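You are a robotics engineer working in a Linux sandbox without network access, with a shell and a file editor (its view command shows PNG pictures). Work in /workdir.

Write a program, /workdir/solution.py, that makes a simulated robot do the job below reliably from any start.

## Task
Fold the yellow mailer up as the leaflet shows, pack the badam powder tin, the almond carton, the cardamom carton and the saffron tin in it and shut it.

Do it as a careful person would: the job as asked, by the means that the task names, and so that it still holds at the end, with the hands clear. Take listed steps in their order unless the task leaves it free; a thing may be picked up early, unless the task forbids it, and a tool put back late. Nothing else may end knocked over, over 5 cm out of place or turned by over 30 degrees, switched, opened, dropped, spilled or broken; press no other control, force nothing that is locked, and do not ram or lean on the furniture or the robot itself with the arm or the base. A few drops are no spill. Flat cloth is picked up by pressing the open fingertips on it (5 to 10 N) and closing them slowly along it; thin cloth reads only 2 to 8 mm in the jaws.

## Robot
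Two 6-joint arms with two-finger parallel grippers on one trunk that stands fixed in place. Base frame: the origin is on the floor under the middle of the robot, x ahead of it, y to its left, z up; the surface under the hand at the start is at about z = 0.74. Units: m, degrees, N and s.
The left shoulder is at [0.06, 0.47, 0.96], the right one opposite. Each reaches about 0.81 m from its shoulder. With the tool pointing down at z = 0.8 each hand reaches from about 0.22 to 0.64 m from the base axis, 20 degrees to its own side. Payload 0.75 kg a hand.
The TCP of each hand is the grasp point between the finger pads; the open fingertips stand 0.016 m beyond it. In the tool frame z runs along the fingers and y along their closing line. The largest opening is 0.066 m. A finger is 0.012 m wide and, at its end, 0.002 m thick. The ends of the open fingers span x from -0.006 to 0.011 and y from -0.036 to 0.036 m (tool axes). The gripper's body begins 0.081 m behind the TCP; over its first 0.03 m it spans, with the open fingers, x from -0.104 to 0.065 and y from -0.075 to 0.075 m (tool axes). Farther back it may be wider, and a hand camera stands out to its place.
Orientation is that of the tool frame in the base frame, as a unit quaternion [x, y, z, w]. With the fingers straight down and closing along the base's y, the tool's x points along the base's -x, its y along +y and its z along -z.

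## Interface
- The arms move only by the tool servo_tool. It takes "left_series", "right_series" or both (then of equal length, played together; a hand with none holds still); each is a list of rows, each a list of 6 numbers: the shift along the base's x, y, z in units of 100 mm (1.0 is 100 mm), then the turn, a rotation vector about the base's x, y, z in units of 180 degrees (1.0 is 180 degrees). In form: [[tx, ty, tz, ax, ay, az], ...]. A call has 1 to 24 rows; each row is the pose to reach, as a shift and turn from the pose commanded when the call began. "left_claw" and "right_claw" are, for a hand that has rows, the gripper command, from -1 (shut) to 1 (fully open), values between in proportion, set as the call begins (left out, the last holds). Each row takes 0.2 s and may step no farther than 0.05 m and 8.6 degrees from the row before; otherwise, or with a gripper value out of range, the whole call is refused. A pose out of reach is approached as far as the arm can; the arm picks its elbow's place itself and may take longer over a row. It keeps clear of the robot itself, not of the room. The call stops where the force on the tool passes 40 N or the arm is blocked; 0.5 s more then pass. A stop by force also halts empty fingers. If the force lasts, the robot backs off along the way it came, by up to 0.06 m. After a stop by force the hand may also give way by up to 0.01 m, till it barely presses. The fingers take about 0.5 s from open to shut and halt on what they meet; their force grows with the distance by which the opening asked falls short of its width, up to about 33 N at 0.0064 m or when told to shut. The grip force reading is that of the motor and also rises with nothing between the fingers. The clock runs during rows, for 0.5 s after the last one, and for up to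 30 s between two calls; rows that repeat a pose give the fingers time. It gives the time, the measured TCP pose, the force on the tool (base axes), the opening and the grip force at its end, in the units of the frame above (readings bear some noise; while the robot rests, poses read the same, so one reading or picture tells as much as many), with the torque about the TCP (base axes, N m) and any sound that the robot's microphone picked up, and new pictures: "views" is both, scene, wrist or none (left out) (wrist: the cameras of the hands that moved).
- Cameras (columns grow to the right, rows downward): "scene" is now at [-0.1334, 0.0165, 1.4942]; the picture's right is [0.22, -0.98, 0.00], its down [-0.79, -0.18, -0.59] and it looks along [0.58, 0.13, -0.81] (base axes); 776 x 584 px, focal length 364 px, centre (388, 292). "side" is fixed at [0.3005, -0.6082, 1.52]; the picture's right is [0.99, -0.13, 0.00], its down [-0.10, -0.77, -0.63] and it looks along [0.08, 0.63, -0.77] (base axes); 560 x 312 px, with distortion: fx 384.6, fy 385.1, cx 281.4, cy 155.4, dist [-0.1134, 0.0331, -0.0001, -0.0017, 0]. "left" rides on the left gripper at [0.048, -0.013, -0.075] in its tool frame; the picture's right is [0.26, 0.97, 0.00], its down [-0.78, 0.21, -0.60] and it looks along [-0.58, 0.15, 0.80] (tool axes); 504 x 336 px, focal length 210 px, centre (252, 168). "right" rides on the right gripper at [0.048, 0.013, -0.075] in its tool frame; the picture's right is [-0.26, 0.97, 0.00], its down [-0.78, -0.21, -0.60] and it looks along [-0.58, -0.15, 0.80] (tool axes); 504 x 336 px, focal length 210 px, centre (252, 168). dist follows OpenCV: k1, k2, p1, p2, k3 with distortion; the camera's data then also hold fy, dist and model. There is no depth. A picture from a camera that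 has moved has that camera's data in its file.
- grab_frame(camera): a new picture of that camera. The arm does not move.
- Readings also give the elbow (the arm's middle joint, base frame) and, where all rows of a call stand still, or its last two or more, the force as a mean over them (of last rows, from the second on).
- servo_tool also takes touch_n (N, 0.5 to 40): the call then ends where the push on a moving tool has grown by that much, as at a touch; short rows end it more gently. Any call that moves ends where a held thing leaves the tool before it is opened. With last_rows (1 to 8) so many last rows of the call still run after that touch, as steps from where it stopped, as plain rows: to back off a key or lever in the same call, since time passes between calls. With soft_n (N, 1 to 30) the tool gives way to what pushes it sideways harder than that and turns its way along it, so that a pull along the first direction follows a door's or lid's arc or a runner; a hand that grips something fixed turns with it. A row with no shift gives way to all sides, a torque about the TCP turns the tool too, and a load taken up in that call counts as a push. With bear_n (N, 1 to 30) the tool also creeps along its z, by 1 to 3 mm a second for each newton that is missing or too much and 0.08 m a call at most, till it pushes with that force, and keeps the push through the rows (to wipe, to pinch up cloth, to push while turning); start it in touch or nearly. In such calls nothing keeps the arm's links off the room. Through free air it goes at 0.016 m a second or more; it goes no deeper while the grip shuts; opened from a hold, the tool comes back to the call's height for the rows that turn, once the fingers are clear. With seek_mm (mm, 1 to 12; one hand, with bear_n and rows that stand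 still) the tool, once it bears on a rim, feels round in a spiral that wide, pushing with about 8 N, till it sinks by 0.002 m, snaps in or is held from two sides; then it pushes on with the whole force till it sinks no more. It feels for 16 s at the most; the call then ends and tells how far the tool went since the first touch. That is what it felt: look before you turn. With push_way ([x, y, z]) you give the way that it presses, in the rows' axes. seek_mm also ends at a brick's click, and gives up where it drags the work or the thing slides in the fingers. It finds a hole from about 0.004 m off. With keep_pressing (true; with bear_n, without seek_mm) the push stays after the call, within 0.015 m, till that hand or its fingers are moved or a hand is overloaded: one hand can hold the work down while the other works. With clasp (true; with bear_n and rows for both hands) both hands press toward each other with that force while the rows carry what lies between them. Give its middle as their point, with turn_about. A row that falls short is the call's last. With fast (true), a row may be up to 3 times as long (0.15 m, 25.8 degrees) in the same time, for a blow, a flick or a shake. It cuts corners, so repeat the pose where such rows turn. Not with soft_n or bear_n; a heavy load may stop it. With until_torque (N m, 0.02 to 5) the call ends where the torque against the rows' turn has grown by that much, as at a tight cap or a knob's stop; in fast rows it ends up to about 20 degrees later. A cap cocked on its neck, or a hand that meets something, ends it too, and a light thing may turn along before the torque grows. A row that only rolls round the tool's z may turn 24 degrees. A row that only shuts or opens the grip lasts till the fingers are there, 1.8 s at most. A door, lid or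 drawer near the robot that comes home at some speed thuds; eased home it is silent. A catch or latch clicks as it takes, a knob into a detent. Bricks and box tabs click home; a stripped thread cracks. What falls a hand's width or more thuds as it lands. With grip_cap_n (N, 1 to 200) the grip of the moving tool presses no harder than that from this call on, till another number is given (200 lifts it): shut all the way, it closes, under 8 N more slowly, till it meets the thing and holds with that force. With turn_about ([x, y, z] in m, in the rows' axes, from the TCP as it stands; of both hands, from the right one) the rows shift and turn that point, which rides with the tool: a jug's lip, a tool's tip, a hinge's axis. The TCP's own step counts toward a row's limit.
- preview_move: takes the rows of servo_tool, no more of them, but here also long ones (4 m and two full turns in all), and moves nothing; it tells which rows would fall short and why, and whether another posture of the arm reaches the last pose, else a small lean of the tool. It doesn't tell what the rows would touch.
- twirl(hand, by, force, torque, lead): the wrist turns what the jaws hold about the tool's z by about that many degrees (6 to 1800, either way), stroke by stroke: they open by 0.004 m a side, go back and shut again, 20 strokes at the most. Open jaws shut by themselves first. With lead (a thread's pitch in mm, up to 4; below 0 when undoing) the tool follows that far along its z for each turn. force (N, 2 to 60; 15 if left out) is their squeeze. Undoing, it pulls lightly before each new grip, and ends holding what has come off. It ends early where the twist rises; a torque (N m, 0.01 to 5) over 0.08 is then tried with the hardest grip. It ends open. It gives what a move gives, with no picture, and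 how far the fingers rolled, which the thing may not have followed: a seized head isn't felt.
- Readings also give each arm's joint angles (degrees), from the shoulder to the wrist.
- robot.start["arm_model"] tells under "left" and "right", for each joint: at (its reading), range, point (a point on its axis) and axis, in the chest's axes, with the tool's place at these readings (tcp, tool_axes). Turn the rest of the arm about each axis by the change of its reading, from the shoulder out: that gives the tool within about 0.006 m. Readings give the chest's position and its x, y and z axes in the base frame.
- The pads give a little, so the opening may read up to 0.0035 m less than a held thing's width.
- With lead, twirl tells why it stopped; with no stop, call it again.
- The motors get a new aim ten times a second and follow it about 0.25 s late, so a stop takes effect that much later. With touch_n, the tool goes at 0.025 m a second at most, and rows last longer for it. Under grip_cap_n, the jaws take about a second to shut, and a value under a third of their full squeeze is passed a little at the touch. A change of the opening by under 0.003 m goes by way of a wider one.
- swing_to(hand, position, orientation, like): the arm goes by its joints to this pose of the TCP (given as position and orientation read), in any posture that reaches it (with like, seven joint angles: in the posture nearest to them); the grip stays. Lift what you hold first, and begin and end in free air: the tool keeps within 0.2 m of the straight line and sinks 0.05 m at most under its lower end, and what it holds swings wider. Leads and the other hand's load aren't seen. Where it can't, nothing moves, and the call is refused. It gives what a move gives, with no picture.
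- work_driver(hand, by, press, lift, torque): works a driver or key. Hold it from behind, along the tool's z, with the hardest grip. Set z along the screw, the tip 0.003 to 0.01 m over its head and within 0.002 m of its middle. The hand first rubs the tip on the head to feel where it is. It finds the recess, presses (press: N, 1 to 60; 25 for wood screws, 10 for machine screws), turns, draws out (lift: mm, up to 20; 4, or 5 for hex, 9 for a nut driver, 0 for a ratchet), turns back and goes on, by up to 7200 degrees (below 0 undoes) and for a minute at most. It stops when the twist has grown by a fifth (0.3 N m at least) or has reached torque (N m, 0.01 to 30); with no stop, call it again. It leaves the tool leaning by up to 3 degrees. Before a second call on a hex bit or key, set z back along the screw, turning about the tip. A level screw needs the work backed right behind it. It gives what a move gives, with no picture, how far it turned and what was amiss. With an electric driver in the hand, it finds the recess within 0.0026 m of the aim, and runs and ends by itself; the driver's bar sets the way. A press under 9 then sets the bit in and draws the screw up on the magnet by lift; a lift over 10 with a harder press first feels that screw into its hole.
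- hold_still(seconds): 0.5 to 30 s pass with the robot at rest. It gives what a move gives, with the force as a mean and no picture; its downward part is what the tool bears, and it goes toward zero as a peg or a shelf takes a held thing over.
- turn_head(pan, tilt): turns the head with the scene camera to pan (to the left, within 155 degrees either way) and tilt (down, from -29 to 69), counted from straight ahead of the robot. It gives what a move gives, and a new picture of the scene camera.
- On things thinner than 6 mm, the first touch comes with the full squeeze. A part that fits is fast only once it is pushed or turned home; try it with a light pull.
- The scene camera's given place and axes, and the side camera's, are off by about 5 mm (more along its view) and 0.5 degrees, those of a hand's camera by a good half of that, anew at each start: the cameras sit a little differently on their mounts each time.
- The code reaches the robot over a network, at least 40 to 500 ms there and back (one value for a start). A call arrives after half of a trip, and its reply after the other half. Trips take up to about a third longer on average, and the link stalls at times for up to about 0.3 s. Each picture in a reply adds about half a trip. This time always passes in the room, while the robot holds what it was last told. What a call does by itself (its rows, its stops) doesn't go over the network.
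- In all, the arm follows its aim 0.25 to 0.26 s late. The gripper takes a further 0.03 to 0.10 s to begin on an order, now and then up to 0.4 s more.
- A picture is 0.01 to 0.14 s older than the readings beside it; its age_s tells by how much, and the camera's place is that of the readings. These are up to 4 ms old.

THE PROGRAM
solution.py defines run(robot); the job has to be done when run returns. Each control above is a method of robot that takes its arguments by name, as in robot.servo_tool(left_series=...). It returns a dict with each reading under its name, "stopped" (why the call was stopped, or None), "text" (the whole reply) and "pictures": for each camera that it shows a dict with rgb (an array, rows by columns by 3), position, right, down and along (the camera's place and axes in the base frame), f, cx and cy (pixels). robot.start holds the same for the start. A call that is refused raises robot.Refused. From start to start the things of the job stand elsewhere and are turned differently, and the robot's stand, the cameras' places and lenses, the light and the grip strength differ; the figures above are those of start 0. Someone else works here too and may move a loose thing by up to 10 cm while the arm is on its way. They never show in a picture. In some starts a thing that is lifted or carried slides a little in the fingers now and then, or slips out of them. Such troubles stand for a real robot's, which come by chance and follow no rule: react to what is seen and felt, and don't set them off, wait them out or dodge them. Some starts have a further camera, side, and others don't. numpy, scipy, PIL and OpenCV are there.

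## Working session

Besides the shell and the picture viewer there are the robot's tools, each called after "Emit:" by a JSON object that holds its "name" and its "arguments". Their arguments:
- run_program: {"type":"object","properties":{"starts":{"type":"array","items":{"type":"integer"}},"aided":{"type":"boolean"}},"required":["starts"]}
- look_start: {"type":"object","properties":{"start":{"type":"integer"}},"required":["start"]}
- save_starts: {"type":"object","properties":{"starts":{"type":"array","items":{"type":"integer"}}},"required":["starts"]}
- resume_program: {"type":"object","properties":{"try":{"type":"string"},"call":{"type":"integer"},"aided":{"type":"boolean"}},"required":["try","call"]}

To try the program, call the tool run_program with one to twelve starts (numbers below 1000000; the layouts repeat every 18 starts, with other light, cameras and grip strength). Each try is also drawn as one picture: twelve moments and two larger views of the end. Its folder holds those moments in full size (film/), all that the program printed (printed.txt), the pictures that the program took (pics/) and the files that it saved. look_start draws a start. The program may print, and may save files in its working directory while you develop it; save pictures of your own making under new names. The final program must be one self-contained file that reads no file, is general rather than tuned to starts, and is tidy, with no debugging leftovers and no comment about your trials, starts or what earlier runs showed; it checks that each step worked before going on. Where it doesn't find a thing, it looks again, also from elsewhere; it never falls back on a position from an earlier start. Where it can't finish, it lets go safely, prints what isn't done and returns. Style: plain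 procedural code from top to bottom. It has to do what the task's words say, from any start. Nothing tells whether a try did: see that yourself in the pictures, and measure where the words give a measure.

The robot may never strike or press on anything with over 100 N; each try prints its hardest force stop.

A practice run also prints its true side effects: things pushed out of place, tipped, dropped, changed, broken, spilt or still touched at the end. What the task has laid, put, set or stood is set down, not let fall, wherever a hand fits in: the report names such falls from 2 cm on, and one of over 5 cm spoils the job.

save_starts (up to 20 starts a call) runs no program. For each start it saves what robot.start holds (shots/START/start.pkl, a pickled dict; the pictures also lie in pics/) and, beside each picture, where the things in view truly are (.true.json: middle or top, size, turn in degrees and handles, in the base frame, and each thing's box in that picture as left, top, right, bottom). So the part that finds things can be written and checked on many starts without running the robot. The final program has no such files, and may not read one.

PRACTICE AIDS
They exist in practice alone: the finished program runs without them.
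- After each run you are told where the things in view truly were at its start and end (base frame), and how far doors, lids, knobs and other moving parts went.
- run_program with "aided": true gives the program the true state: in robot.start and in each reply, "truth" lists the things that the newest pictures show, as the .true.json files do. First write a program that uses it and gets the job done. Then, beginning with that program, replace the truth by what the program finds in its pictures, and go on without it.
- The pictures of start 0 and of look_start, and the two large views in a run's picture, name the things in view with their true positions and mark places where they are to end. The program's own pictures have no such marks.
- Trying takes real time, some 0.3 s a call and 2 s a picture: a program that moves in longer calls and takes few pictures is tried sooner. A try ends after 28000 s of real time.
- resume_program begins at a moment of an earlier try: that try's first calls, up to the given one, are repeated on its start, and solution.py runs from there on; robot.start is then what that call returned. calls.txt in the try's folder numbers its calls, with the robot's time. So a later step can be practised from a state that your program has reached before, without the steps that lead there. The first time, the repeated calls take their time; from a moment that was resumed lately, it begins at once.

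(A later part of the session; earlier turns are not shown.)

```bash
cd /workdir; cat src/c_see.py
```

```text
ERROR_SPREAD = np.array([1.2, 0.5, 0.5, 3.5, 3.5, 3.5, 16, 12, 2, 3, 3, 4, 0.3, 0.3, 0.3])
TABLE_COLOUR = np.array([65, 88, 80])
PLACE = ['x', 'y', 'yaw']
NEAR, MIDWAY, FAR = (338, 0, 0), (366, 0, 0), (435, 0, 0)
HEAD_TILT = 54


def shifted(camera, change):
    return dict(camera, p=camera['p'] + change[:3], R=turn(change[3:]) @ camera['R'])


def mounted(camera, errors):
    p, R = true_tool(camera['name'], camera['q'], errors)
    return dict(camera, p=p + R @ (camera['mount'][0] + errors[9:12]), R=R @ turn(errors[12:]) @ camera['mount'][1])


def project(camera, points):
    d = (points - camera['p']) @ camera['R']
    return d[..., :2] / np.maximum(d[..., 2:], 5) * camera['f'] + camera['centre']


def sample(image, pixels):
    pixels = np.asarray(pixels, np.float32)
    return cv2.remap(image, pixels[..., 0], pixels[..., 1], cv2.INTER_LINEAR)


def level_grid(x, y, height):
    return np.dstack(np.meshgrid(x, y, TABLE + height, indexing='ij'))


def view_of(name):
    """The newest picture of a camera, its colours balanced on the table, with the camera's corrected place."""
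    picture = now['pictures'][name]
    camera = dict(name=name, f=picture['f'], centre=np.array([picture['cx'], picture['cy']]) - 0.5,
                  p=1000 * np.array(picture['position']), R=np.array([picture['right'], picture['down'], picture['along']]).T)
    if name in SIDE:
        q = read_joints(name)
        p, R = forward(name, q)[:2]
        camera = mounted(dict(camera, q=q, mount=((camera['p'] - p) @ R, R.T @ camera['R'])), arm[name]['errors'])
    else:
        camera = shifted(camera, now['head error'])
    rgb = picture['rgb'].astype(np.float32)
    if name not in now['gains']:
        seen = sample(rgb[:180] if name in SIDE else rgb, project(camera, level_grid(np.arange(220, 660, 8), np.arange(-390, 290, 8), 0)))
        table = seen[(seen[..., 1] > 1.05 * seen[..., 0]) & (seen[..., 2] > 0.7 * seen[..., 1]) & (seen[..., 1] > 40)]
        if len(table) > 200:
            now['gains'][name] = np.float32(TABLE_COLOUR / np.median(table, 0))
    rgb *= now['gains'].get(name, 1)
    (r, g, b), light = cv2.split(rgb), rgb.sum(2) + 20
    yellow = cv2.GaussianBlur((np.minimum(r, 2.5 * g - 1.1 * r) - b) / light, (0, 0), 0.7)
    green = cv2.GaussianBlur((g - r) / light, (0, 0), 1)
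    bare = (yellow < 0.1) & ((green > 0.04) | (light > 270))
    return dict(camera, rgb=rgb, green=green, warm=r - b, card=np.float32(yellow > 0.2) - bare)


def silhouette(camera, state, shrink=1):
    mask = np.zeros(camera['card'][::shrink, ::shrink].shape, np.uint8)
    for corners in placed(FACES, state).values():
        pixels = np.int32(16 / shrink * project(camera, corners.reshape(-1, 3)))
        cv2.fillConvexPoly(mask, cv2.convexHull(pixels), 1, shift=4)
    return mask


def match_edges(camera, state, reach):
    """Points of the mailer's outline by panel, where its edge is seen near each, and the outline's normals there."""
    pixels = project(camera, np.vstack(list(placed(RIMS, state).values())))
    mask = np.float32(silhouette(camera, state))
    normal = (pixels[:, 2] - pixels[:, 0])[:, ::-1] * [1, -1]
    normal /= np.linalg.norm(normal, axis=1, keepdims=True) + 1e-9
    across = ((pixels[:, 1] - pixels[:, 0]) * normal).sum(1)
    beside = sample(mask, pixels[:, :2].mean(1)[:, None] + (normal * (abs(across)[:, None] / 2 + 2.5))[:, None] * [[-1], [1]])
    outward = np.round(beside[:, 0] - beside[:, 1])
    normal *= outward[:, None]
    outer = np.arange(len(pixels)), np.int32(across * outward > 0)
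    k = np.arange(-reach - 3, reach + 3.1, 0.5)
    line = pixels[outer][:, None] + normal[:, None] * k[:, None]
    card, level = sample(camera['card'], line), sample(camera['warm'], line)
    fall = level[:, 4:-8] - level[:, 8:-4]
    score = fall * (card[:, :-12] > 0.5) * (card[:, 12:] < -0.5)
    weight = np.maximum(fall, 0) ** 2 * (abs(np.arange(fall.shape[1]) - score.argmax(1)[:, None]) <= 4)
    found = pixels[outer] + normal * ((weight * k[6:-6]).sum(1) / (weight.sum(1) + 1e-9))[:, None]
    good = score.max(1) > 4
    flat, owner = np.vstack(list(RIMS.values()))[outer], np.repeat(list(RIMS), [len(rim) for rim in RIMS.values()])
    return {name: flat[good & (owner == name)] for name in RIMS}, found[good], normal[good]


def edge_misfit(camera, state, matches):
    points, found, normal = matches
    return ((project(camera, np.vstack(list(placed(points, state).values()))) - found) * normal).sum(1)


def fit_camera(camera, reaches, stiffness):
    """The shift and turn of a camera that put the mailer's outline on the edges seen, and how well they do."""
    change = np.zeros(6)
    for reach in reaches:
        matches = match_edges(shifted(camera, change), box, reach)
        hold = np.maximum(stiffness, np.repeat([reach / 10 if reach > 10 else 0, 0], 3))
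        fit = least_squares(lambda x: np.r_[edge_misfit(shifted(camera, x), box, matches), x * hold], change, loss='cauchy', f_scale=reach / 6)
        change = fit.x
    return change, fit.jac.T @ fit.jac, abs(fit.fun[:-6]) < 0.7


def fit_arm(hand, sightings):
    """The joint offsets, shift of the arm and error of the camera's mount that explain the sightings."""
    def misfit(errors):
        parts = [errors / ERROR_SPREAD]
        for seen, weight in sightings:
            model = mounted(seen, errors)
            parts.append(weight @ np.r_[model['p'] - seen['p'], turn_vector(model['R'] @ seen['R'].T)])
        return np.concatenate(parts)

    arm[hand]['errors'] = least_squares(misfit, arm[hand]['errors'], loss='soft_l1', x_scale=ERROR_SPREAD).x


def fit_mailer(cameras, folds=(), reaches=(8, 5, 3, 3)):
    """Fit the mailer's place and these folds to the edges seen; gives the share of them that it explains."""
    names = PLACE + list(folds)
    first = np.array([box[name] for name in names])
    hold = np.r_[0.01, 0.01, 0.01, np.full(len(folds), 0.2)]

    def misfit(values):
        state = dict(box, **dict(zip(names, values)))
        return np.concatenate([(values - first) * hold] + [edge_misfit(camera, state, mine) for camera, mine in zip(cameras, matches)])

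    for reach in reaches:
        matches = [match_edges(camera, box, reach) for camera in cameras]
        fit = least_squares(misfit, [box[name] for name in names], loss='cauchy', f_scale=reach / 5, max_nfev=8)
        box.update(zip(names, fit.x))
    return (abs(fit.fun[len(names):]) < 1).sum() / max(len(fit.fun) - len(names), 80)


def find_blank(camera):
    """Search the table for the flat blank."""
    x, y = np.arange(100, 660, 4), np.arange(-560, 560, 4)
    card = sample(camera['card'], project(camera, level_grid(x, y, CARD)))
    best = 0
    for yaw in range(-180, 180, 3):
        shape = np.zeros((169, 169), np.float32)
        for corners in placed(FACES, {'yaw': yaw}).values():
            cv2.fillPoly(shape, [np.int32(corners[0, :, 1::-1] / 4 + 84.5)], 1)
        score = cv2.filter2D(card, -1, shape / shape.sum(), borderType=cv2.BORDER_CONSTANT)
        if score.max() > best:
            best, (i, j) = score.max(), np.unravel_index(score.argmax(), score.shape)
            box.update(x=x[i], y=y[j], yaw=yaw)
    return best > 0.6 and fit_mailer([camera]) > 0.6


def parked(hand):
    return np.array([330, 330 * SIDE[hand], 950, 0, 0, 0, 0])


def calibrate():
    """Learn each arm's true geometry from how its camera sees the flat blank."""
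    stations = [(350, 200, 110, 0, 0, -90), (350, 150, 70, 0, 0, -45), (300, 125, 70, 0, 0, 0), (350, 140, 70, 25, 10, 0), (400, 120, 70, 0, 0, 70),
                (400, 110, 60, -20, -35, 0), (440, 110, 70, -12, -45, -90), (480, 130, 70, -20, -20, -90), (440, 140, 70, 0, 0, -135),
                (420, 120, 70, 0, -15, -180), (340, 150, 60, 20, 5, -90)]
    sightings = {hand: [] for hand in SIDE}
    for x, y, height, lean_x, lean_y, yaw in stations:
        move({hand: [x, s * y + box['y'] / 2, TABLE + height, lean_x, s * lean_y, s * yaw, 0] for hand, s in SIDE.items()}, dwell=1, views='wrist')
        for hand in SIDE:
            camera = view_of(hand)
            change, information, close = fit_camera(camera, (40, 30, 20, 12, 8, 5, 4, 4), 0.05)
            if close.sum() > 40 and close.mean() > 0.6:
                spread = np.linalg.inv(information) + np.diag(np.repeat([0.3, 0.05], 3) ** 2)
                sightings[hand].append((shifted(camera, change), np.linalg.cholesky(np.linalg.inv(spread)).T))
                fit_arm(hand, sightings[hand])


def overlap(cameras, state):
    return sum(camera['card'][::2, ::2][silhouette(camera, state, 2) > 0].sum() for camera in cameras)


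def looking(hand):
    return on(hand, -10, 215, 140, 0, -14, -90)


def look(expected=None):
    """Measure the mailer's place and folds with all three cameras; the folds expected to have changed are searched widely."""
    expected = expected or {}
    move({hand: [np.r_[looking(hand)[:5], arm[hand]['pose'][5], 0], looking(hand)] for hand in SIDE}, dwell=1, views='both', grip=dict.fromkeys(SIDE, 66))
    cameras = [view_of(name) for name in ('scene', *SIDE)]
    box.update(expected)
    for name, angle in expected.items():
        box[name] = max(range(0, 112, 3), key=lambda a: overlap(cameras, {**box, name: a}) - 0.5 * abs(a - angle))
    fit_mailer(cameras[:1], (), (16, 8))
    quality = fit_mailer(cameras, list(PANELS)[1:], (12, 7, 4, 3))
    seen(quality)
```

```bash
cd /workdir; cat src/e_fold.py
```

```text
def behind(name, point, angles, lean, yaw=0, width=0, gap=0, lean_along=(0, 0)):
    """The pose that puts the outer fingertip behind this point of a panel, the fingers leaning over its crease."""
    inward, b = -np.r_[PANELS[name][2], 0], np.radians(lean)
    tip = spot(name, np.r_[point, -gap], angles)
    middle = tip + (width / 2 + 1) * (inward * np.cos(b) + [0, 0, np.sin(b)])
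    return at(*middle, *(lean * inward[:2] + lean_along), yaw)


def holding(name, point, angles, slant, near_yaw):
    """The pose that pinches a panel at this point of the flat blank, the fingers aimed at its crease but for the slant."""
    R = rz(box['yaw']) @ panel_frames(angles)[name][0]
    z, y = R @ rz(slant) @ -np.r_[PANELS[name][2], 0], R[:, 2]
    tip = at(*spot(name, np.r_[point, CARD / 2], angles))[:3]
    poses = [pose_of(tip, np.c_[np.cross(k * y, z), k * y, z], near_yaw) for k in (1, -1)]
    return min(poses, key=lambda pose: abs(pose[5] - near_yaw))


def slide_blank(goal):
    """Slide the blank over the table under both hands' fingertips, and make up for what the arms lag."""
    def fingers():
        return {hand: on(hand, -14, 90, CARD, 7, -20, -90) for hand in SIDE}

    press(fingers(), 4)
    paths = {hand: [] for hand in SIDE}
    for box['x'], box['y'], box['yaw'] in np.linspace([box['x'], box['y'], box['yaw']], goal, 6)[1:]:
        for hand, pose in fingers().items():
            paths[hand].append(pose + 4 * PUSH)
    move(paths, step=4, swing=2)
    move({hand: paths[hand][-1] + (paths[hand][-1] - read_pose(hand)) * [1, 1, 0, 0, 0, 0, 0] for hand in SIDE}, step=3)
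    move({hand: np.r_[read_pose(hand)[:2], paths[hand][-1][2:6], 0] for hand in SIDE}, step=5)
    rise(SIDE, 90)


def at_edge(hand, name, edge, out, height, lean=10):
    return behind(name, np.add(edge, [0, SIDE[hand] * out]), {}, lean, 0, 48, -height)


def curl(hand, name, edge, *further):
    """Press a fingertip against a flat side panel's edge and lift it by friction till the card keeps a bend."""
    def path(*steps):
        return {hand: [at_edge(hand, name, edge, *step) for step in steps]}

    move(path((6, 90), (6, 8)), grip={hand: 48})
    move(path((5, -1.5), (-6, -1.5)), step=3)
    move(path((-7, 10), (-10, 22, 13), (-14, 30, 16), (-18, 37, 20), *further), step=1.5)
    say('curled', hand)
    move(path((8, 30, 28)), step=15)


def slip_under(hand, name, edge):
    def path(*steps):
        return {hand: [at_edge(hand, name, edge, *step, 32) for step in steps]}

    move(path((9, 50), (9, 8)), grip={hand: 48})
    move(path((7, 1), (-12, 1), (-17, 26)), step=3)


def ear_edge(hand, end):
    return 96 * PANELS[end + ' wall'][2][0], 166.2 * SIDE[hand]


def curl_ear(hand, end):
    other = OTHER[hand]
    press({other: on(other, ear_edge(hand, end)[0], 50, CARD, 0, -20, -90)})
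    curl(hand, f'{hand} {end} ear', ear_edge(hand, end))
    rise(SIDE, 90)


def swing_by_ear(hand, end, holder, slant, steps):
    """Swing the front or back wall up by its ear, through steps of the wall's and the ear's angle."""
    wall, ear = f'{end} wall', f'{hand} {end} ear'

    def by_ear(angle, bend):
        return holding(ear, np.multiply(ear_edge(hand, end), [1.04, 0.85]), {wall: angle, ear: bend}, slant, angle)

    press({OTHER[hand]: at(*holder)})
    slip_under(hand, ear, ear_edge(hand, end))
    move({hand: by_ear(0, 42)}, step=4)
    move({hand: by_ear(0, 42)}, grip={hand: 0})
    say('pinched', hand)
    if not 1.2 < opening(hand) < 5:
        raise Failed(f'the {ear} is not between the fingers')
    move({hand: [by_ear(*step) for step in steps]}, step=4, swing=3, dwell=10)
    say('swung', hand)
    let_go(hand, 80)
    rise(SIDE, 100)


def fold_front_wall():
    wall = 'front wall'

    def pushing(angle, gap=0):
        lean, sideways = np.interp(angle, [25, 45, 110], [25, 30, 15]), np.interp(angle, [30, 90], [0, -20])
        return behind(wall, (-117, 35), {wall: angle}, lean, -90, 24, gap, (0, sideways))

    press({'right': at(30, -20, 5, 0, 33, 90)})
    under = [behind(wall, (u, 35), {}, 22, -90, 24, -height) for u, height in ((-134, 70), (-134, 25), (-130, 4), (-119, 5))]
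    move({'left': under[:2]}, grip={'left': 24})
    move({'left': under[2:]}, step=3)
    say('under', 'left')
    move({'left': [pushing(angle) for angle in np.linspace(25, 90, 5)]}, step=5, grip={'left': 24})
    say('90', 'left')
    move({'left': [pushing(angle) for angle in np.linspace(90, 166, 6)]}, step=5)
    say('over', 'left')
    ask('hold_still', seconds=10)
    move({'left': [pushing(angle) for angle in np.linspace(166, 85, 6)]}, step=10)
    rise(SIDE, 100)
    say('front')


def fold_back_wall():
    wing = 'right lid wing'

    def by_wing(angle):
        bend = np.interp(angle, [90, 140], [0, -9])
        return holding(wing, (222, -128), {'back wall': angle, 'lid': bend, wing: bend}, 15, angle - 180)

    first = box['back wall']
    press({'left': at(-30, 195, 5, 0, -35, -90)})
    move({'right': [drawn_back(by_wing(first), 70) + 40 * UP, drawn_back(by_wing(first), 50)]}, grip={'right': 50})
    move({'right': by_wing(first)}, step=10)
    move({'right': by_wing(first)}, grip={'right': 0})
    say('wing', 'right')
    for a, b in ((first, 100), (100, 130), (130, 157)):
        move({'right': [by_wing(angle) for angle in np.linspace(a, b, 6)]}, step=10, swing=4)
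        say(b, 'right')
    ask('hold_still', seconds=20)
    move({'right': [by_wing(angle) for angle in np.linspace(157, 88, 8)]}, step=15, swing=5)
    let_go('right')
    rise(SIDE, 100)
    say('back')


def holder(hand):
    return on(hand, -14, 55, CARD, 7, -12, 90)


def ear_push(hand, end, angle):
    ear, k = f'{hand} {end} ear', PANELS[end + ' wall'][2][0]
    lean = (8, -20) if k < 0 else (np.interp(angle, [0, 110], [-12, 26]), np.interp(angle, [50, 110], [-50, -42]))
    u, v, w = spot(ear, np.array([k * 96, SIDE[hand] * 151, -2]), {end + ' wall': 81, ear: angle})
    return on(hand, u, abs(v), w, *lean, 90)


def fold_ear(hand, end):
    """Push an ear well past square while the other hand holds the base and keeps the wall from leaning in."""
    press({OTHER[hand]: on(OTHER[hand], -41, 55, CARD, 7, -12, 90) if end == 'front' else on(OTHER[hand], 4, 55, CARD, 0, -12, 90)})
    say('held')
    first = ear_push(hand, end, -35)
    move({hand: [turned(hand, first), first + on(hand, 0, 45, 60) - at(0, 0, 0), first]}, grip={hand: 0})
    move({hand: [ear_push(hand, end, angle) for angle in np.linspace(-10, 40, 3)]}, step=6)
    say(end, hand)
    move({hand: [ear_push(hand, end, angle) for angle in np.linspace(40, 132, 6)]}, step=6)
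    say(end, hand)
    ask('hold_still', seconds=10)
    last = ear_push(hand, end, 70)
    move({hand: [ear_push(hand, end, 100), last, drawn_back(last, 80), on(hand, 0, 230, 110, 0, -20, 90)]}, step=15)
    rise(SIDE, 110)


def square_wall(end):
    """Push the front or back wall upright again."""
    def pushing(angle, gap=0):
        if end == 'front':
            return behind('front wall', (-117, 45), {'front wall': angle + 4}, 12, 90, 0, gap, (0, -20))
        return at(*spot('left lid wing', (205, 125, -1 - gap), {'back wall': angle}), -8, -40, 90)

    first = pushing(box[end + ' wall'] - 4, 12)
    press({'right': holder('right')})
    move({'left': [turned('left', first), drawn_back(first, 70), first]}, grip={'left': 0})
    move({'left': pushing(91)}, step=4, dwell=10)
    say(end, 'left')
    move({'left': [first, drawn_back(first, 70)]}, step=15)
    rise(SIDE, 110)


def side_angles(hand, outer, top):
    return {hand + ' outer wall': outer, hand + ' wall top': top, hand + ' inner wall': top}


def side_lift(hand, angle):
    lean_u = np.interp(angle, [20, 70], [0, 20])
    return behind(hand + ' inner wall', (-angle / 5, 227 * SIDE[hand]), side_angles(hand, angle, angle / 2), np.interp(angle, [30, 70], [32, 20]), 0, 48, 0, (lean_u, 0))


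def side_roll(hand, outer, top, lean, width, gap=0):
    return behind(hand + ' inner wall', (-22, 218 * SIDE[hand]), side_angles(hand, outer, top), lean, 0, -width - 4, gap, (17, 0))


def astride(hand, height, width):
    return on(hand, -22, 110.5 - width / 2, height, 17)


def raise_side(hand):
    flap, edge = hand + ' inner wall', (0, 238.3 * SIDE[hand])
    press({OTHER[hand]: holder(OTHER[hand])})
    curl(hand, flap, edge, (-25, 45, 25), (-33, 50, 30))
    say('rest')
    slip_under(hand, flap, edge)
    say('under', hand)
    move({hand: [side_lift(hand, angle) for angle in np.linspace(14, 76, 8)]}, step=8)
    say('lifted', hand)
    move({hand: [side_lift(hand, angle) for angle in (70, 55, 40)] + [drawn_back(side_lift(hand, 40), 50)]}, step=15)
    rise(SIDE, 120)


def roll_side(hand):
    """Lead the inner wall over the ears under one finger and down inside, till the fingers stand astride the wall."""
    first = side_roll(hand, 30, 10, 24, 54, 10)
    press({OTHER[hand]: holder(OTHER[hand])})
    move({hand: [on(hand, -20, 260, 150, 10, -14), first + 40 * UP, first]}, grip={hand: 54})
    move({hand: [side_roll(hand, *step, 54) for step in ((45, 15, 24), (58, 26, 24), (70, 32, 22), (82, 39, 18), (88, 46, 12))]}, step=8)
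    say('level', hand)
    move({hand: side_roll(hand, 88, 58, 5, 48)}, step=5, grip={hand: 48})
    for height, width in ((44, 41), (29, 37), (24, 28), (24, 20)):
        move({hand: astride(hand, height, width)}, step=5, grip={hand: width})
        say(width, hand)
    seat_tabs(hand)


def seat_tabs(hand):
    """Squeeze the wall till the tabs are over their slots, ease off so that they sink in, and press them home."""
    pose = astride(hand, 25, 12)
    for width, squeeze, push in ((0, 200, 0), (15, 200, 0), (0, 200, 0), (0, 2, 0), (0, 2, 11), (30, 200, 0)):
        move({hand: pose + push * PUSH}, swing=2.5, dwell=2, grip={hand: width}, squeeze=squeeze)
        say(tab(hand), hand)
    move({hand: drawn_back(pose, 80)})
    top = on(hand, -12, 103.5, 66, 17, 0, 60)
    move({hand: [top + 40 * UP, top + 8 * UP]}, grip={hand: 0})
    move({hand: [top, top + 14 * PUSH]}, step=4, swing=2.5)
    say(tab(hand), hand)
    rise(SIDE, 120)
```

```bash
cd /workdir; cat src/h_job.py; cat src/dev.py 2>/dev/null || cat work/dev.py
```

```text
def recover():
    """Let go and draw both hands clear."""
    move({hand: arm[hand]['pose'] * (1 - PUSH) for hand in SIDE}, grip={hand: min(opening(hand) + 14, 66) for hand in SIDE})
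    move({hand: drawn_back(arm[hand]['pose'], 40) for hand in SIDE}, step=10)
    rise(SIDE, 120)


def achieve(what, action, observe, done, tries=3):
    for attempt in range(tries):
        if done():
            return
        mark(what)
        try:
            action()
        except Failed as trouble:
            say(str(trouble)[:70])
            recover()
        observe()
    if not done():
        raise Failed(what)


def survey():
    move({hand: [np.r_[parked(hand)[:5], arm[hand]['pose'][5], 0], parked(hand)] for hand in SIDE}, grip=dict.fromkeys(SIDE, 66))
    spot_goods(GOODS)


def slide_to(goal):
    achieve(f'slide {goal[0]}', lambda: slide_blank(goal), look, lambda: (abs(np.array([box[key] for key in PLACE]) - goal) < [9, 8, 2.5]).all())


def fold(action, expected, least):
    name = next(iter(expected))
    achieve(name, action, lambda: look(expected), lambda: box[name] > least)


def prepare():
    ask('turn_head', pan=0, tilt=HEAD_TILT)
    survey()
    if not find_blank(view_of('scene')):
        raise Failed('the mailer was not found')
    now['head error'] = fit_camera(view_of('scene'), (4, 3), np.repeat([0.2, 2], 3))[0]
    anchor()
    calibrate()
    survey()
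    for name in GOODS:
        achieve('aside ' + name, lambda: put_aside(name), survey, lambda: not in_the_way(name), 4)


def fold_walls():
    slide_to(NEAR)
    fold(lambda: curl_ear('right', 'back'), {'right back ear': 12}, 4)
    fold(lambda: swing_by_ear('right', 'back', (10, -10, 5, 32, -12, -90), 30, ((20, 40), (40, 32), (60, 20), (80, 5), (102, -9))), {'back wall': 46, 'right back ear': 6}, 30)
    slide_to(FAR)
    fold(lambda: curl_ear('left', 'front'), {'left front ear': 12}, 4)
    fold(lambda: swing_by_ear('left', 'front', (-30, -20, 4, 0, 25, 90), 8, ((18, 42), (38, 44))), {'front wall': 14, 'left front ear': 18}, 8)
    fold(fold_front_wall, {'front wall': 86, 'left front ear': 0}, 70)
    slide_to(MIDWAY)
    fold(fold_back_wall, {'back wall': 86, 'right back ear': 0}, 70)
    slide_to(FAR)


def fold_sides():
    for hand in ('right', 'left'):
        for end in ('front', 'back'):
            fold(lambda: fold_ear(hand, end), {f'{hand} {end} ear': 81}, 60)
    for hand in SIDE:
        fold(lambda: raise_side(hand), {hand + ' outer wall': 44, hand + ' wall top': 13}, 25)
        for end in ('front', 'back'):
            fold(lambda: square_wall(end), {end + ' wall': 86}, 82.5)
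        fold(lambda: roll_side(hand), side_angles(hand, 90, 90), 84)


def packed(name):
    return (abs(in_box(places[name])[:2]) < [60, 95]).all()


def pack_goods():
    survey()
    for name in GOODS:
        achieve('pack ' + name, lambda: pack(name), survey, lambda: packed(name), 4)
    goods()


def shut():
    look()
    fold(crease_flap, {'tuck flap': 67}, 55)
    fold(lambda: (tuck_wings(), shut_lid()), {'lid': 92, 'tuck flap': 87, 'left lid wing': 88, 'right lid wing': 88}, 86)


import pickle,glob,copy,time,traceback
np.set_printoptions(precision=1,suppress=True,linewidth=200)
LOG=[];TRUTH={};N=[0];_ask=ask;TAG=['']
def note(r):
    for t in r.get('truth') or []: TRUTH[t['name'].replace('yellow mailer ','')]=dict(t,n=N[0])
def snap(): return copy.deepcopy(dict(arm=arm,now={k:v for k,v in now.items() if k not in('robot','reply','pictures')},box=box,places=places))
def ask(control,**a):
    if LOG and LOG[-1]['n']==N[0]: LOG[-1].setdefault('after',snap())
    r=_ask(control,**a);N[0]+=1;note(r)
    for k in r:
        if not k.startswith(('left_','right_','chest','head','clock','stopped','text','pictures','truth','arm_model','stops so','taken')) and 'joints allow' not in k: print(N[0],k,r[k])
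    if r.get('stopped'): print(N[0],'STOP',r['stopped'][:90])
    LOG.append(dict(n=N[0],state=snap(),tag=TAG[0],r={k:v for k,v in r.items() if k!='arm_model'}))
    return r
def mark(t):
    TAG[0]=t;print('MARK',N[0],t)
    if LOG: LOG[-1]['state']=snap()
def restore(robot,run,n):
    L=pickle.load(open(f'/workdir/runs/{run}/log.pkl','rb'))
    for l in L:
        if l['n']<=n: N[0]=l['n'];note(l['r']);LOG.append(dict(l,r={k:v for k,v in l['r'].items() if k!='pictures'}));st=l.get('after',l['state'])
    LOG[-1].pop('after',None)
    arm.update(copy.deepcopy(st['arm']));now.update(copy.deepcopy(st['now']),robot=robot,reply=robot.start);box.update(copy.deepcopy(st['box']));places.update(st.get('places',{}));now['pictures']={}
    for h in SIDE: arm[h].setdefault('synced',True)
    now.setdefault('clicks',0)
def tbox():
    A=[0];t=TRUTH['yellow mailer'];Bq=[complex(*t['centre'][:2])*1000]
    for n,uv in {'left outer wall':108.2j,'right outer wall':-108.2j,'back wall':66.5,'front wall':-66.5}.items():
        if n in TRUTH and TRUTH[n]['n']==t['n']: A.append(uv);Bq.append(complex(*TRUTH[n]['pivot'][:2])*1000)
    A=np.array(A);Bq=np.array(Bq);r=((Bq-Bq.mean())*np.conj(A-A.mean())).sum()+3000*np.exp(1j*np.radians((t['yaw']+180)%180-90));r/=abs(r);c=Bq.mean()-r*A.mean()
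    return np.array([c.real,c.imag,np.degrees(np.angle(r))])
def ang(n): return TRUTH[n]['now']
LAST={}
def angles(tag=''):
    t=TRUTH['yellow mailer'];cur={''.join(w[0] for w in n.split()):t['now'] for n,t in sorted(TRUTH.items()) if 'now' in t}
    cur.update(x=t['centre'][0]*1000,y=t['centre'][1]*1000,z=t['centre'][2]*1000-741,yaw=t['yaw']+90,tilt=t['tilt'])
    ch={k:v for k,v in cur.items() if abs(v-LAST.get(k,0))>1.5};LAST.update(ch)
    print(N[0],tag,' '.join('%s:%.0f'%kv for kv in ch.items()),end=' ')
def angles_old(tag=''):
    t=TRUTH['yellow mailer']
    print(' ',N[0],tag,'box',*[round(v*1000) for v in t['centre']],round(t['yaw']+90),t['tilt'],' '.join(''.join(w[0] for w in n.split())+':%.0f'%t['now']+('?' if t['n']!=N[0] else '') for n,t in sorted(TRUTH.items()) if abs(t.get('now',0))>1.9))
def show(h,tag=''):
    r=now['reply'];print('|',h[0],'off',*(in_box(read_pose(h))-in_box(arm[h]['pose'])).round().astype(int),'F%.0f'%np.linalg.norm(r[h+'_wrist_force']),'w%.1f'%opening(h),end=' ')
def run(robot):
    import sys
    out=sys.stdout;sys.stdout=open('out.txt','w')
    try: main(robot)
    except Failed as e: print('ERR',e)
    except Exception: print(traceback.format_exc()[-600:])
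    finally:
        sys.stdout.close();sys.stdout=out
        LOG[-1].setdefault('after',snap());pickle.dump(LOG,open('log.pkl','wb'))
def mine(p):
    t,b=now['frame'];return np.r_[rz(b[2]-t[2])[:2,:2]@(p[:2]-t[:2])+b[:2],p[2]+b[2]-t[2]]
def anchor(): now['frame']=tbox(),np.array([box[k] for k in PLACE])
def seen(q):
    bad=['%s %.0f/%.0f'%(''.join(w[0] for w in n.split()),box[n],ang(n)) for n in PANELS if n in TRUTH and TRUTH[n]['n']==N[0] and abs(box[n]-ang(n))>4]
    say('LOOK q%.2f e%s %s;'%(q,np.array([box[k] for k in PLACE])-mine(tbox()),','.join(bad)))
def sighted(name,place,c,t):
    e=place-mine(np.array(find(name)));e[2]=wrapped(e[2],180)*('cart' in name);print(N[0],name[:4],e,'c%.2f t%.2f'%(c,t))
def say(tag,*hands):
    angles(tag)
    if LOG: LOG[-1]['state']=snap()
    for h in hands: show(h)
    print()
def peek(): ask('grab_frame',camera='scene')
def tab(h):
    o,t,i=[np.radians(ang(h+n)) for n in(' outer wall',' wall top',' inner wall')]
    return 'tab v%.1f z%.1f g%.0f'%(108.2+63.1*np.cos(o)+6.8*np.cos(o+t)+64.1*np.cos(o+t+i),1.4+63.1*np.sin(o)+6.8*np.sin(o+t)+64.1*np.sin(o+t+i),now['reply'][h+'_gripper_force'])
def find(name):
    t=TRUTH[name];return t['centre'][0]*1000,t['centre'][1]*1000,t['yaw']
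def goods():
    print(*['%s %s y%.0f t%s'%(n[:3],in_box(np.array(TRUTH[n]['centre'])*1000).round(),wrapped(TRUTH[n]['yaw']-box['yaw'],180),TRUTH[n]['tilt']) for n in GOODS])
```

```bash
cd /workdir; cat src/d_goods.py src/g_lid.py
```

```text
GOODS = {
    'almond carton': dict(size=(75, 46, 20), label=(68, 39), tint=(1, 0, -1), place=(4, 44)),
    'cardamom carton': dict(size=(62, 40, 18), label=(56, 34), tint=(-1, 3, -2), place=(4, -47)),
    'badam powder tin': dict(size=(56, 56, 26), label=(42, 42), tint=(0, -1, 1), place=(26, -3)),
    'saffron tin': dict(size=(38, 38, 17), label=(28, 28), tint=(1, -1.5, 0.5), place=(-28, -3))}
places = {}


def outside(size, yaw, offsets):
    """How far outside of a round or square-cornered thing these offsets from its middle lie."""
    if size[0] == size[1]:
        return np.hypot(offsets[..., 0], offsets[..., 1]) - size[0] / 2
    return (abs(offsets[..., :2] @ rz(yaw)[:2, :2]) - np.array(size[:2]) / 2).max(-1)


def search_good(camera, name, middle, reach, cell, floor=0):
    """The best match within reach for a good's white label in its coloured rim: x, y and yaw, contrast and tint."""
    good = GOODS[name]
    grid = level_grid(*(c + np.arange(-r - 50, r + 50.1, cell) for c, r in zip(middle, reach)), floor + good['size'][2])
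    rgb = sample(camera['rgb'], project(camera, grid))
    white = np.log(rgb.min(2) + 25)
    tint = (rgb / (rgb.sum(2, keepdims=True) + 20) - TABLE_COLOUR / TABLE_COLOUR.sum()) @ good['tint']
    best = (-1,)
    for yaw in range(0, 180 if good['size'][0] > good['size'][1] else 1, int(2 * cell)):
        distance = outside(good['label'], yaw, level_grid(*[np.arange(-48, 48.1, cell)] * 2, 0))
        inner, outer = (np.maximum(2.5 - abs(distance - band), 0) for band in (-2.5, 2.5))
        contrast = cv2.filter2D(white, -1, inner / inner.sum() - outer / outer.sum())
        rim = cv2.filter2D(tint, -1, outer / outer.sum())
        score = np.maximum(contrast, 0) * np.clip(rim, 0.01, 0.05)
        k = np.unravel_index(score.argmax(), score.shape)
        if score[k] > best[0]:
            best = score[k], np.r_[grid[k][:2], yaw], contrast[k], rim[k]
    return best[1:]


def spot_goods(names):
    """Find goods with the head camera, turning the head if one is not seen."""
    for pan in (None, 15, -15, 0):
        if pan is None:
            ask('grab_frame', camera='scene')
        else:
            ask('turn_head', pan=pan, tilt=HEAD_TILT)
        camera = view_of('scene')
        for name in names:
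            place, contrast, tint = search_good(camera, name, (430, -50), (200, 430), 2)
            places[name] = place if contrast > 0.35 and tint > 0.05 else None
        names = [name for name in names if places[name] is None]
        if not names and not pan:
            return
    raise Failed(f'the {names[0]} was not found')


def gripping(x, y, yaw, tilt, height):
    """The pose that holds a thing level with its foot at this height, the fingers tilted toward the camera's side."""
    return np.r_[x, y, TABLE + 7 + height, -tilt * rz(yaw)[:2, 0], yaw, 0]


def obstacles(but):
    """Points on the robot's plate, the leaflet, the mailer's raised panels and the other goods."""
    across = np.arange(-500, 500, 10)
    points = [level_grid([130, 150, 170], across, 93), level_grid([675], across, 20), level_grid([690], across, 100)]
    points += [rim[rim[..., 2] > TABLE + 8] for rim in placed(RIMS, box).values()]
    for name, (x, y, yaw) in places.items():
        top = level_grid(*[np.arange(-44, 45, 4)] * 2, GOODS[name]['size'][2])
        if name != but:
            points.append(top[outside(GOODS[name]['size'], yaw, top) < 1] + [x, y, 0])
    return np.vstack([mine.reshape(-1, 3) for mine in points])


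def room(hand, pose, points):
    """The margin that the open hand has in this pose, to these points and to the limits of the arm."""
    q = joints_for(hand, pose)
    if q is None:
        return -99
    x, y, back = ((points - pose[:3]) @ axes_of(pose) * [1, 1, -1]).T
    flare = np.clip(back, 0, 68) * 0.41
    parts = [(abs(x) - 5 - flare, abs(y) - 35 - flare, -back, back - 91), (abs(x) - 29, abs(y) - 82, 87 - back, back - 220),
             (abs(x - 45) - 26, abs(y) - 39, 77 - back, back - 116), (abs(x + 70) - 43, abs(y) - 25, 100 - back, back - 153)]
    return min(min(np.max(part, 0).min() for part in parts), q[2] - 24, q[4] - 10, 170 - abs(q[5]))


def grips(hand, name, tilts):
    """The ways to pick a good up, as margin, yaw and tilt, the best first."""
    (x, y, yaw), size, points = places[name], GOODS[name]['size'], obstacles(name)
    yaws = [a for a in yaw + np.arange(-540, 541, 180 if size[0] > size[1] else 15) if -230 < a * SIDE[hand] < 170]
    ways = [(min(room(hand, drawn_back(gripping(x, y, a, tilt, 0), back), points) for back in (0, 70)), a, tilt) for a in yaws for tilt in tilts
            if abs(a - np.degrees(np.arctan2(y - 470 * SIDE[hand], x - 60))) < 172]
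    return sorted((way for way in ways if way[0] > 0), key=lambda way: -min(way[0], 10) + way[2] / 10 + abs(way[1] + 120 * SIDE[hand]) / 100)


def pick(hand, name, yaw, tilt):
    """Look at a good from close by till it is seen to lie still, then grip and lift it."""
    size = GOODS[name]['size']
    hover = drawn_back(gripping(*places[name][:2], yaw, tilt, 0), 70)
    move({hand: [turned(hand, hover), hover + 25 * UP, hover]}, grip={hand: 66}, dwell=1, views='wrist')
    for tolerance in (15, 2.5):
        place, contrast, tint = search_good(view_of(hand), name, places[name][:2], (8, 8), 1)
        change = place - places[name]
        sighted(name, place, contrast, tint)
        if contrast < 0.3 or np.hypot(*change[:2]) > tolerance or abs(wrapped(change[2], 180)) > 15:
            raise Failed(f'the {name} has moved')
        places[name], yaw = place, yaw + wrapped(change[2], 180)
        grip = gripping(*place[:2], yaw, tilt, 0)
        move({hand: drawn_back(grip, 40)} if tolerance > 5 else {hand: grip}, step=6, views='wrist' if tolerance > 5 else None)
    move({hand: grip}, grip={hand: 0}, squeeze=20, dwell=3)
    say('picked', hand)
    move({hand: grip + 38 * UP}, step=15)
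    if abs(opening(hand) - size[1] + 1) > 4:
        raise Failed(f'the {name} is not in the hand')
    return yaw


def set_down(hand, name, pose):
    move({hand: pose + 25 * UP}, step=15)
    move({hand: pose}, step=5)
    say('set', hand)
    move({hand: pose}, grip={hand: GOODS[name]['size'][1] + 7})
    move({hand: pose + 88 * UP}, step=15)


def free_room(camera, name):
    """A grid over the table with each point's distance from the table's edges, the other goods and the room that folding needs."""
    grid = level_grid(np.arange(180, 670, 4), np.arange(-520, 520, 4), 0)
    x, y = grid[..., 0], grid[..., 1]
    green = np.mean(sample(camera['green'], project(camera, grid))[15:-5] > 0.05, 0) > 0.55
    free = np.uint8((y > y[0, green].min() - 14) & (y < y[0, green].max() + 14) & (x > 180) & (x < 665))
    for near, far, half in ((180, 510, 243), (400, 470, 290), (510, 680, 195)):
        free[(x >= near) & (x <= far) & (abs(y) < half)] = 0
    for place in np.linspace([box[key] for key in PLACE], NEAR, 8):
        for corners in placed(FACES, dict(zip(PLACE, place))).values():
            cv2.fillPoly(free, [np.int32((corners[0] - grid[0, 0])[:, 1::-1] / 4 + 0.5)], 0)
    return grid, 4 * cv2.distanceTransform(free, cv2.DIST_L2, 5)


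def margins(grid, free, size, yaw):
    return cv2.erode(free, np.uint8(outside(size, yaw, level_grid(*[np.arange(-48, 49, 4)] * 2, 0)) < 0), borderValue=0)


def in_the_way(name):
    grid, free = free_room(view_of('scene'), name)
    i, j = np.int32((places[name][:2] - grid[0, 0, :2]) / 4 + 0.5)
    return margins(grid, free, GOODS[name]['size'], places[name][2])[i, j] < 4


def put_aside(name):
    """Move a good to the best free spot outside of the room that folding needs."""
    size, (x, y, lying) = GOODS[name]['size'], places[name]
    hand, points = 'left' if y > 0 else 'right', obstacles(name)
    grid, free = free_room(view_of('scene'), name)
    spots = []
    for end in (0, 45, 90, 135) if size[0] > size[1] else (0,):
        margin = margins(grid, free, size, end)
        reach = np.hypot(grid[..., 0] - 60, grid[..., 1] - 470 * SIDE[hand])
        cost = np.hypot(grid[..., 0] - x, grid[..., 1] - y) / 40 + np.maximum(abs(reach - 420) - 110, 0) / 8 - np.minimum(margin, 24)
        spots += [(c, *point[:2], end) for c, point in zip(cost[margin >= 8], grid[margin >= 8])]
    ways = grips(hand, name, (0, 15, 27, 36))
    for cost, x, y, end in sorted(spots) if ways else ():
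        if outside(size, end, points - [x, y, 0]).min() < 22:
            continue
        for margin, yaw, tilt in ways[:4]:
            goal = gripping(x, y, yaw + wrapped(end - lying, 180), tilt, 0)
            if room(hand, goal, points) > 5 and abs(goal[5] - np.degrees(np.arctan2(y - 470 * SIDE[hand], x - 60))) < 172:
                pick(hand, name, yaw, tilt)
                move({hand: goal + 38 * UP})
                return set_down(hand, name, goal)
    raise Failed(f'there is no way to put the {name} aside')


def pack(name):
    (u, v), width = GOODS[name]['place'], GOODS[name]['size'][1]
    hand, tilt = 'left' if places[name][1] > 0 else 'right', 0.55 * (u + 23)
    ways = grips(hand, name, [tilt])
    if not ways:
        return put_aside(name)
    first, last = pick(hand, name, *ways[0][1:]), box['yaw'] - 180 * SIDE[hand]
    wide, goal = on(hand, -50, 290, 0)[:2], gripping(*at(u, v, 0)[:2], last, tilt, CARD)
    move({hand: [gripping(*wide, first, tilt, 38), gripping(*wide, last, tilt, 38), gripping(*on(hand, u, 175, 0)[:2], last, tilt, 82)]})
    move({hand: goal + 79 * UP}, step=20)
    set_down(hand, name, goal)
    if abs(v) > 30:
        start, end = (at(u, np.sign(v) * side, 11, tilt, 0, -180 * SIDE[hand]) for side in (abs(v) - width / 2 - 16, 75 - width))
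        move({hand: start + 40 * UP}, grip={hand: 0})
        move({hand: [start, end]}, step=5)
        move({hand: [start, start + 85 * UP]}, step=15)


def by_flap(angle):
    return holding('tuck flap', (285, 64), {'back wall': 87, 'tuck flap': angle}, 57, 90 - 0.9 * angle)


def by_wing(hand, lid, angle):
    wing, s = hand + ' lid wing', SIDE[hand]
    return holding(wing, (213, 138 * s), {'back wall': 87, 'lid': lid, wing: angle}, -51 * s, s * (angle - 90))


def astride_crease(lid, flap, down_flap):
    """The pose of open fingers with the near tip this far down the tuck flap and the far tip on the lid."""
    angles = {'back wall': 88, 'lid': lid, 'tuck flap': flap}
    near = spot('tuck flap', np.array([259 + down_flap, 35, 0]), angles)
    line = spot('lid', np.linspace([180, 35, 0], [259, 35, 0], 200), angles)
    far = line[abs(np.linalg.norm(line - near, axis=1) - 58).argmin()]
    return at(*(near + far) / 2, np.degrees(np.arcsin((far - near)[2] / 58)), np.interp(lid, [42, 60], [-20, -5]), -90)


def on_wall_top(hand, u, v):
    return on(hand, u, v, 66, 6, -42, 0)


def crease_flap():
    press({'right': on_wall_top('right', -8, 101)}, 12)
    move({'left': [turned('left', by_flap(0)), drawn_back(by_flap(0), 130), drawn_back(by_flap(0), 50)]}, grip={'left': 50})
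    move({'left': by_flap(0)}, step=10)
    move({'left': by_flap(0)}, grip={'left': 0})
    say('flap', 'left')
    move({'left': [by_flap(angle) for angle in np.linspace(0, 122, 9)]}, step=10, swing=5)
    say('folded', 'left', 'right')
    ask('hold_still', seconds=10)
    move({'left': [by_flap(angle) for angle in np.linspace(122, 66, 4)]}, step=10, swing=5)
    let_go('left', 80, 30)
    rise(['right'], 150)
    say('rest')


def tuck_wings():
    first = {hand: by_wing(hand, 0, 0) for hand in SIDE}
    move({hand: [on(hand, 0, 230, 200, 0, -30, -90), drawn_back(first[hand], 60)] for hand in SIDE}, grip=dict.fromkeys(SIDE, 40))
    move(first, step=8)
    move(first, grip=dict.fromkeys(SIDE, 0))
    say('wings', *SIDE)
    move({hand: [by_wing(hand, 0, angle) for angle in np.linspace(0, 92, 8)] for hand in SIDE}, step=8, swing=4)
    move({hand: [by_wing(hand, lid, 92) for lid in np.linspace(0, 43, 6)] for hand in SIDE}, step=8, swing=4)
    say('swung', *SIDE)


def leave_wing(hand):
    pose = arm[hand]['pose']
    move({hand: pose}, grip={hand: 16})
    move({hand: [drawn_back(pose, 35), on(hand, -60, 170, 140, 55, -5, -20)]}, step=15)


def shut_lid():
    leave_wing('left')
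    first = astride_crease(43, 68, 35)
    move({'left': [on('left', -20, 170, 220, 0, -20, -90), first + 55 * UP, first + 15 * UP]}, grip={'left': 58})
    move({'left': first + 2 * PUSH}, step=4)
    say('on lid', 'left')
    leave_wing('right')
    say('off', 'left')
    move({'right': on('right', -20, 215, 130, 5, -5, 0)})
    press({'right': on_wall_top('right', 22, 107)}, 14)
    say('held', 'right')
    for step in ((48, 85, 38), (53, 108, 40), (62, 113, 40), (73, 110, 38), (81, 94, 19), (87, 60, 9)):
        move({'left': astride_crease(*step) + 4 * PUSH}, step=5, swing=3)
        say(step, 'left')
    rise(['left'], 110, grip={'left': 58})
    say('up')
    press({'left': at(-45, 0, 66, 0, -25, -90)}, 12)
    say('down', 'left')
    ask('hold_still', seconds=15)
    rise(SIDE, 150)
```

```bash
cd /workdir; cat runs/069_start0/out.txt | cut -c1-190
```

```text
MARK 19 aside almond carton
21 almo [-0.7 -0.8 -1.3] c0.75 t0.22
22 almo [-0.7 -0.8 -1.3] c0.70 t0.21
24 picked x:304 y:-55 yaw:15 | l off 3 -2 2 F8 w45.2 
28 set  | l off 0 0 1 F5 w45.2 
MARK 33 aside badam powder tin
35 bada [-1.3 -0.2  0. ] c1.10 t0.24
36 bada [-1.3 -0.2  0. ] c1.04 t0.23
38 picked  | l off 2 -2 3 F8 w54.6 
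42 set  | l off 2 -3 3 F7 w54.6 
MARK 47 aside saffron tin
49 saff [-0.7  0.8 -0. ] c1.09 t0.44
50 saff [-1.7  0.8 -0. ] c1.11 t0.46
52 picked  | r off 3 0 1 F7 w36.7 
56 set  | r off 3 -1 3 F5 w36.7 
MARK 60 slide 338
69 LOOK q0.97 e[-0.9 -0.3 -0. ] ; x:328 y:-3 yaw:4 
MARK 69 slide 338
76 LOOK q0.98 e[-1.4 -0.5 -0.1] liw -4/0; x:335 y:4 yaw:2 
MARK 76 right back ear
82 curled rbe:8 | r off 2 1 3 F16 w47.9 
85 LOOK q0.98 e[-1.4 -0.1 -0.1] liw -4/0,riw -5/-0;  
MARK 85 back wall
91 pinched rbe:42 | r off 3 0 1 F13 w1.7 
94 swung bw:100 rbe:-9 | r off 2 -1 2 F9 w2.1 
98 LOOK q0.96 e[-1.4 -0.2  0. ] liw -5/-0,riw -5/-0; bw:46 rbe:4 
MARK 98 slide 435
106 LOOK q0.97 e[-1.1  0.  -0. ] liw -5/-0,riw -5/-0; x:432 yaw:0 
MARK 106 left front ear
112 curled lfe:7 | l off 2 -2 3 F15 w47.8 
115 LOOK q0.94 e[-0.9 -0.2  0.1] liw -5/-0,riw -6/-0;  
MARK 115 front wall
121 pinched bw:40 lfe:41 | l off 2 -1 0 F5 w1.7 
122 swung fw:37 lfe:45 | l off 2 -1 0 F14 w1.6 
127 LOOK q0.96 e[-1.4 -0.4  0.1] liw -6/-0,riw -5/-0; fw:17 lfe:22 
MARK 127 front wall
131 under  | l off -1 -3 2 F16 w24.3 
132 90 fw:78 y:6 | l off -9 -5 -3 F12 w24.6 
133 STOP stopped in row 14 (right hand): the force on the tool passed its limit at 40 N (the readin
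133 stopped in row 14 (right hand): the force on the tool passed its limit fw:110 lfe:4 x:449 y:4 yaw:-3 
139 LOOK q0.93 e[-1.5 -0.4 -0. ] lfe 42/10,riw -5/-0; fw:65 lfe:10 x:460 yaw:-5 
MARK 139 slide 366
147 LOOK q0.96 e[-1.2  0.1  0.1] lfe 42/10,liw -4/-0,riw -5/-0; x:383 yaw:-3 
MARK 147 slide 366
154 LOOK q0.95 e[-1.5 -0.2 -0.1] lfe 42/10,liw -5/-0,rfe 3/-1,riw -5/-0; x:372 y:2 
MARK 154 back wall
160 wing bw:43 | r off 3 2 2 F11 w1.9 
161 100 l:4 rlw:-2 | r off 2 0 3 F14 w1.9 
162 130 rlw:-6 x:370 | r off 4 1 9 F7 w2.0 
163 157 lbe:-4 x:373 | r off 2 2 9 F14 w2.3 
168 back lbe:-7 l:1 rbe:-2 rlw:-0 
170 LOOK q0.86 e[-1.6 -0.2  0.4] lfe 42/10,liw -5/0,rfe 3/-1,riw -5/-0;  
MARK 170 slide 435
177 LOOK q0.94 e[-1.5 -0.4  0.1] lfe 46/10,liw -6/0,riw -5/-0; x:430 y:5 yaw:-1 
MARK 177 right front ear
180 held bw:78 
183 front fw:83 rfe:48 | r off 0 2 1 F13 w0.0 
184 front fw:62 rfe:128 | r off 3 1 3 F13 w0.0 
189 LOOK q0.94 e[-2.  -0.4  0.4] lfe 51/10,liw -6/0,rfe 81/76,riw -6/-0; rfe:76 
MARK 189 right back ear
192 held  
195 back bw:82 rbe:37 | r off 6 0 3 F16 w0.1 
196 back rbe:133 | r off 2 -1 3 F12 w0.1 
201 LOOK q0.94 e[-1.2 -0.4  0. ] lfe 51/10,liw -6/0,rfe 81/76,riw -5/-0; bw:78 rbe:80 
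MARK 201 left front ear
204 held  
207 front fw:78 lfe:48 | l off -1 -1 0 F13 w0.0 
208 front fw:62 lfe:127 | l off 3 0 2 F13 w0.0 
213 LOOK q0.93 e[-1.5 -0.6  0.1] lfe 81/76,liw -7/0,rfe 81/76,riw -5/-0; lfe:76 
MARK 213 left back ear
216 held  
219 back bw:81 lbe:38 | l off 4 2 4 F16 w0.2 
220 back bw:79 lbe:132 | l off 4 0 4 F14 w0.2 
225 LOOK q0.92 e[-1.7  0.4  0.3] lfe 68/75,liw -6/0,rfe 68/76; bw:77 lbe:79 y:3 
MARK 225 left outer wall
232 curled  | l off 3 -1 3 F14 w47.7 
233 rest  
235 under  | l off 3 0 2 F8 w47.7 
237 lifted  | l off 1 -1 2 F14 w47.7 
241 LOOK q0.94 e[-1.6 -0.2  0. ] lfe 69/75,liw -6/-0;  
MARK 241 left outer wall
248 curled  | l off 2 -1 2 F15 w47.8 
249 rest  
251 under  | l off 2 -1 1 F8 w47.8 
253 lifted  | l off 1 -2 2 F14 w47.8 
257 LOOK q0.91 e[-1.8 -0.  -0.2] lfe 69/75,liw -6/0;  
MARK 257 left outer wall
264 curled  | l off 1 -1 3 F14 w47.7 
265 rest  
267 under  | l off 4 -1 3 F8 w47.7 
269 lifted  | l off 1 -1 4 F14 w47.7 
273 LOOK q0.91 e[-1.1 -0.4  0.5] lfe 70/75,liw -7/-0;  
ERR left outer wall
```

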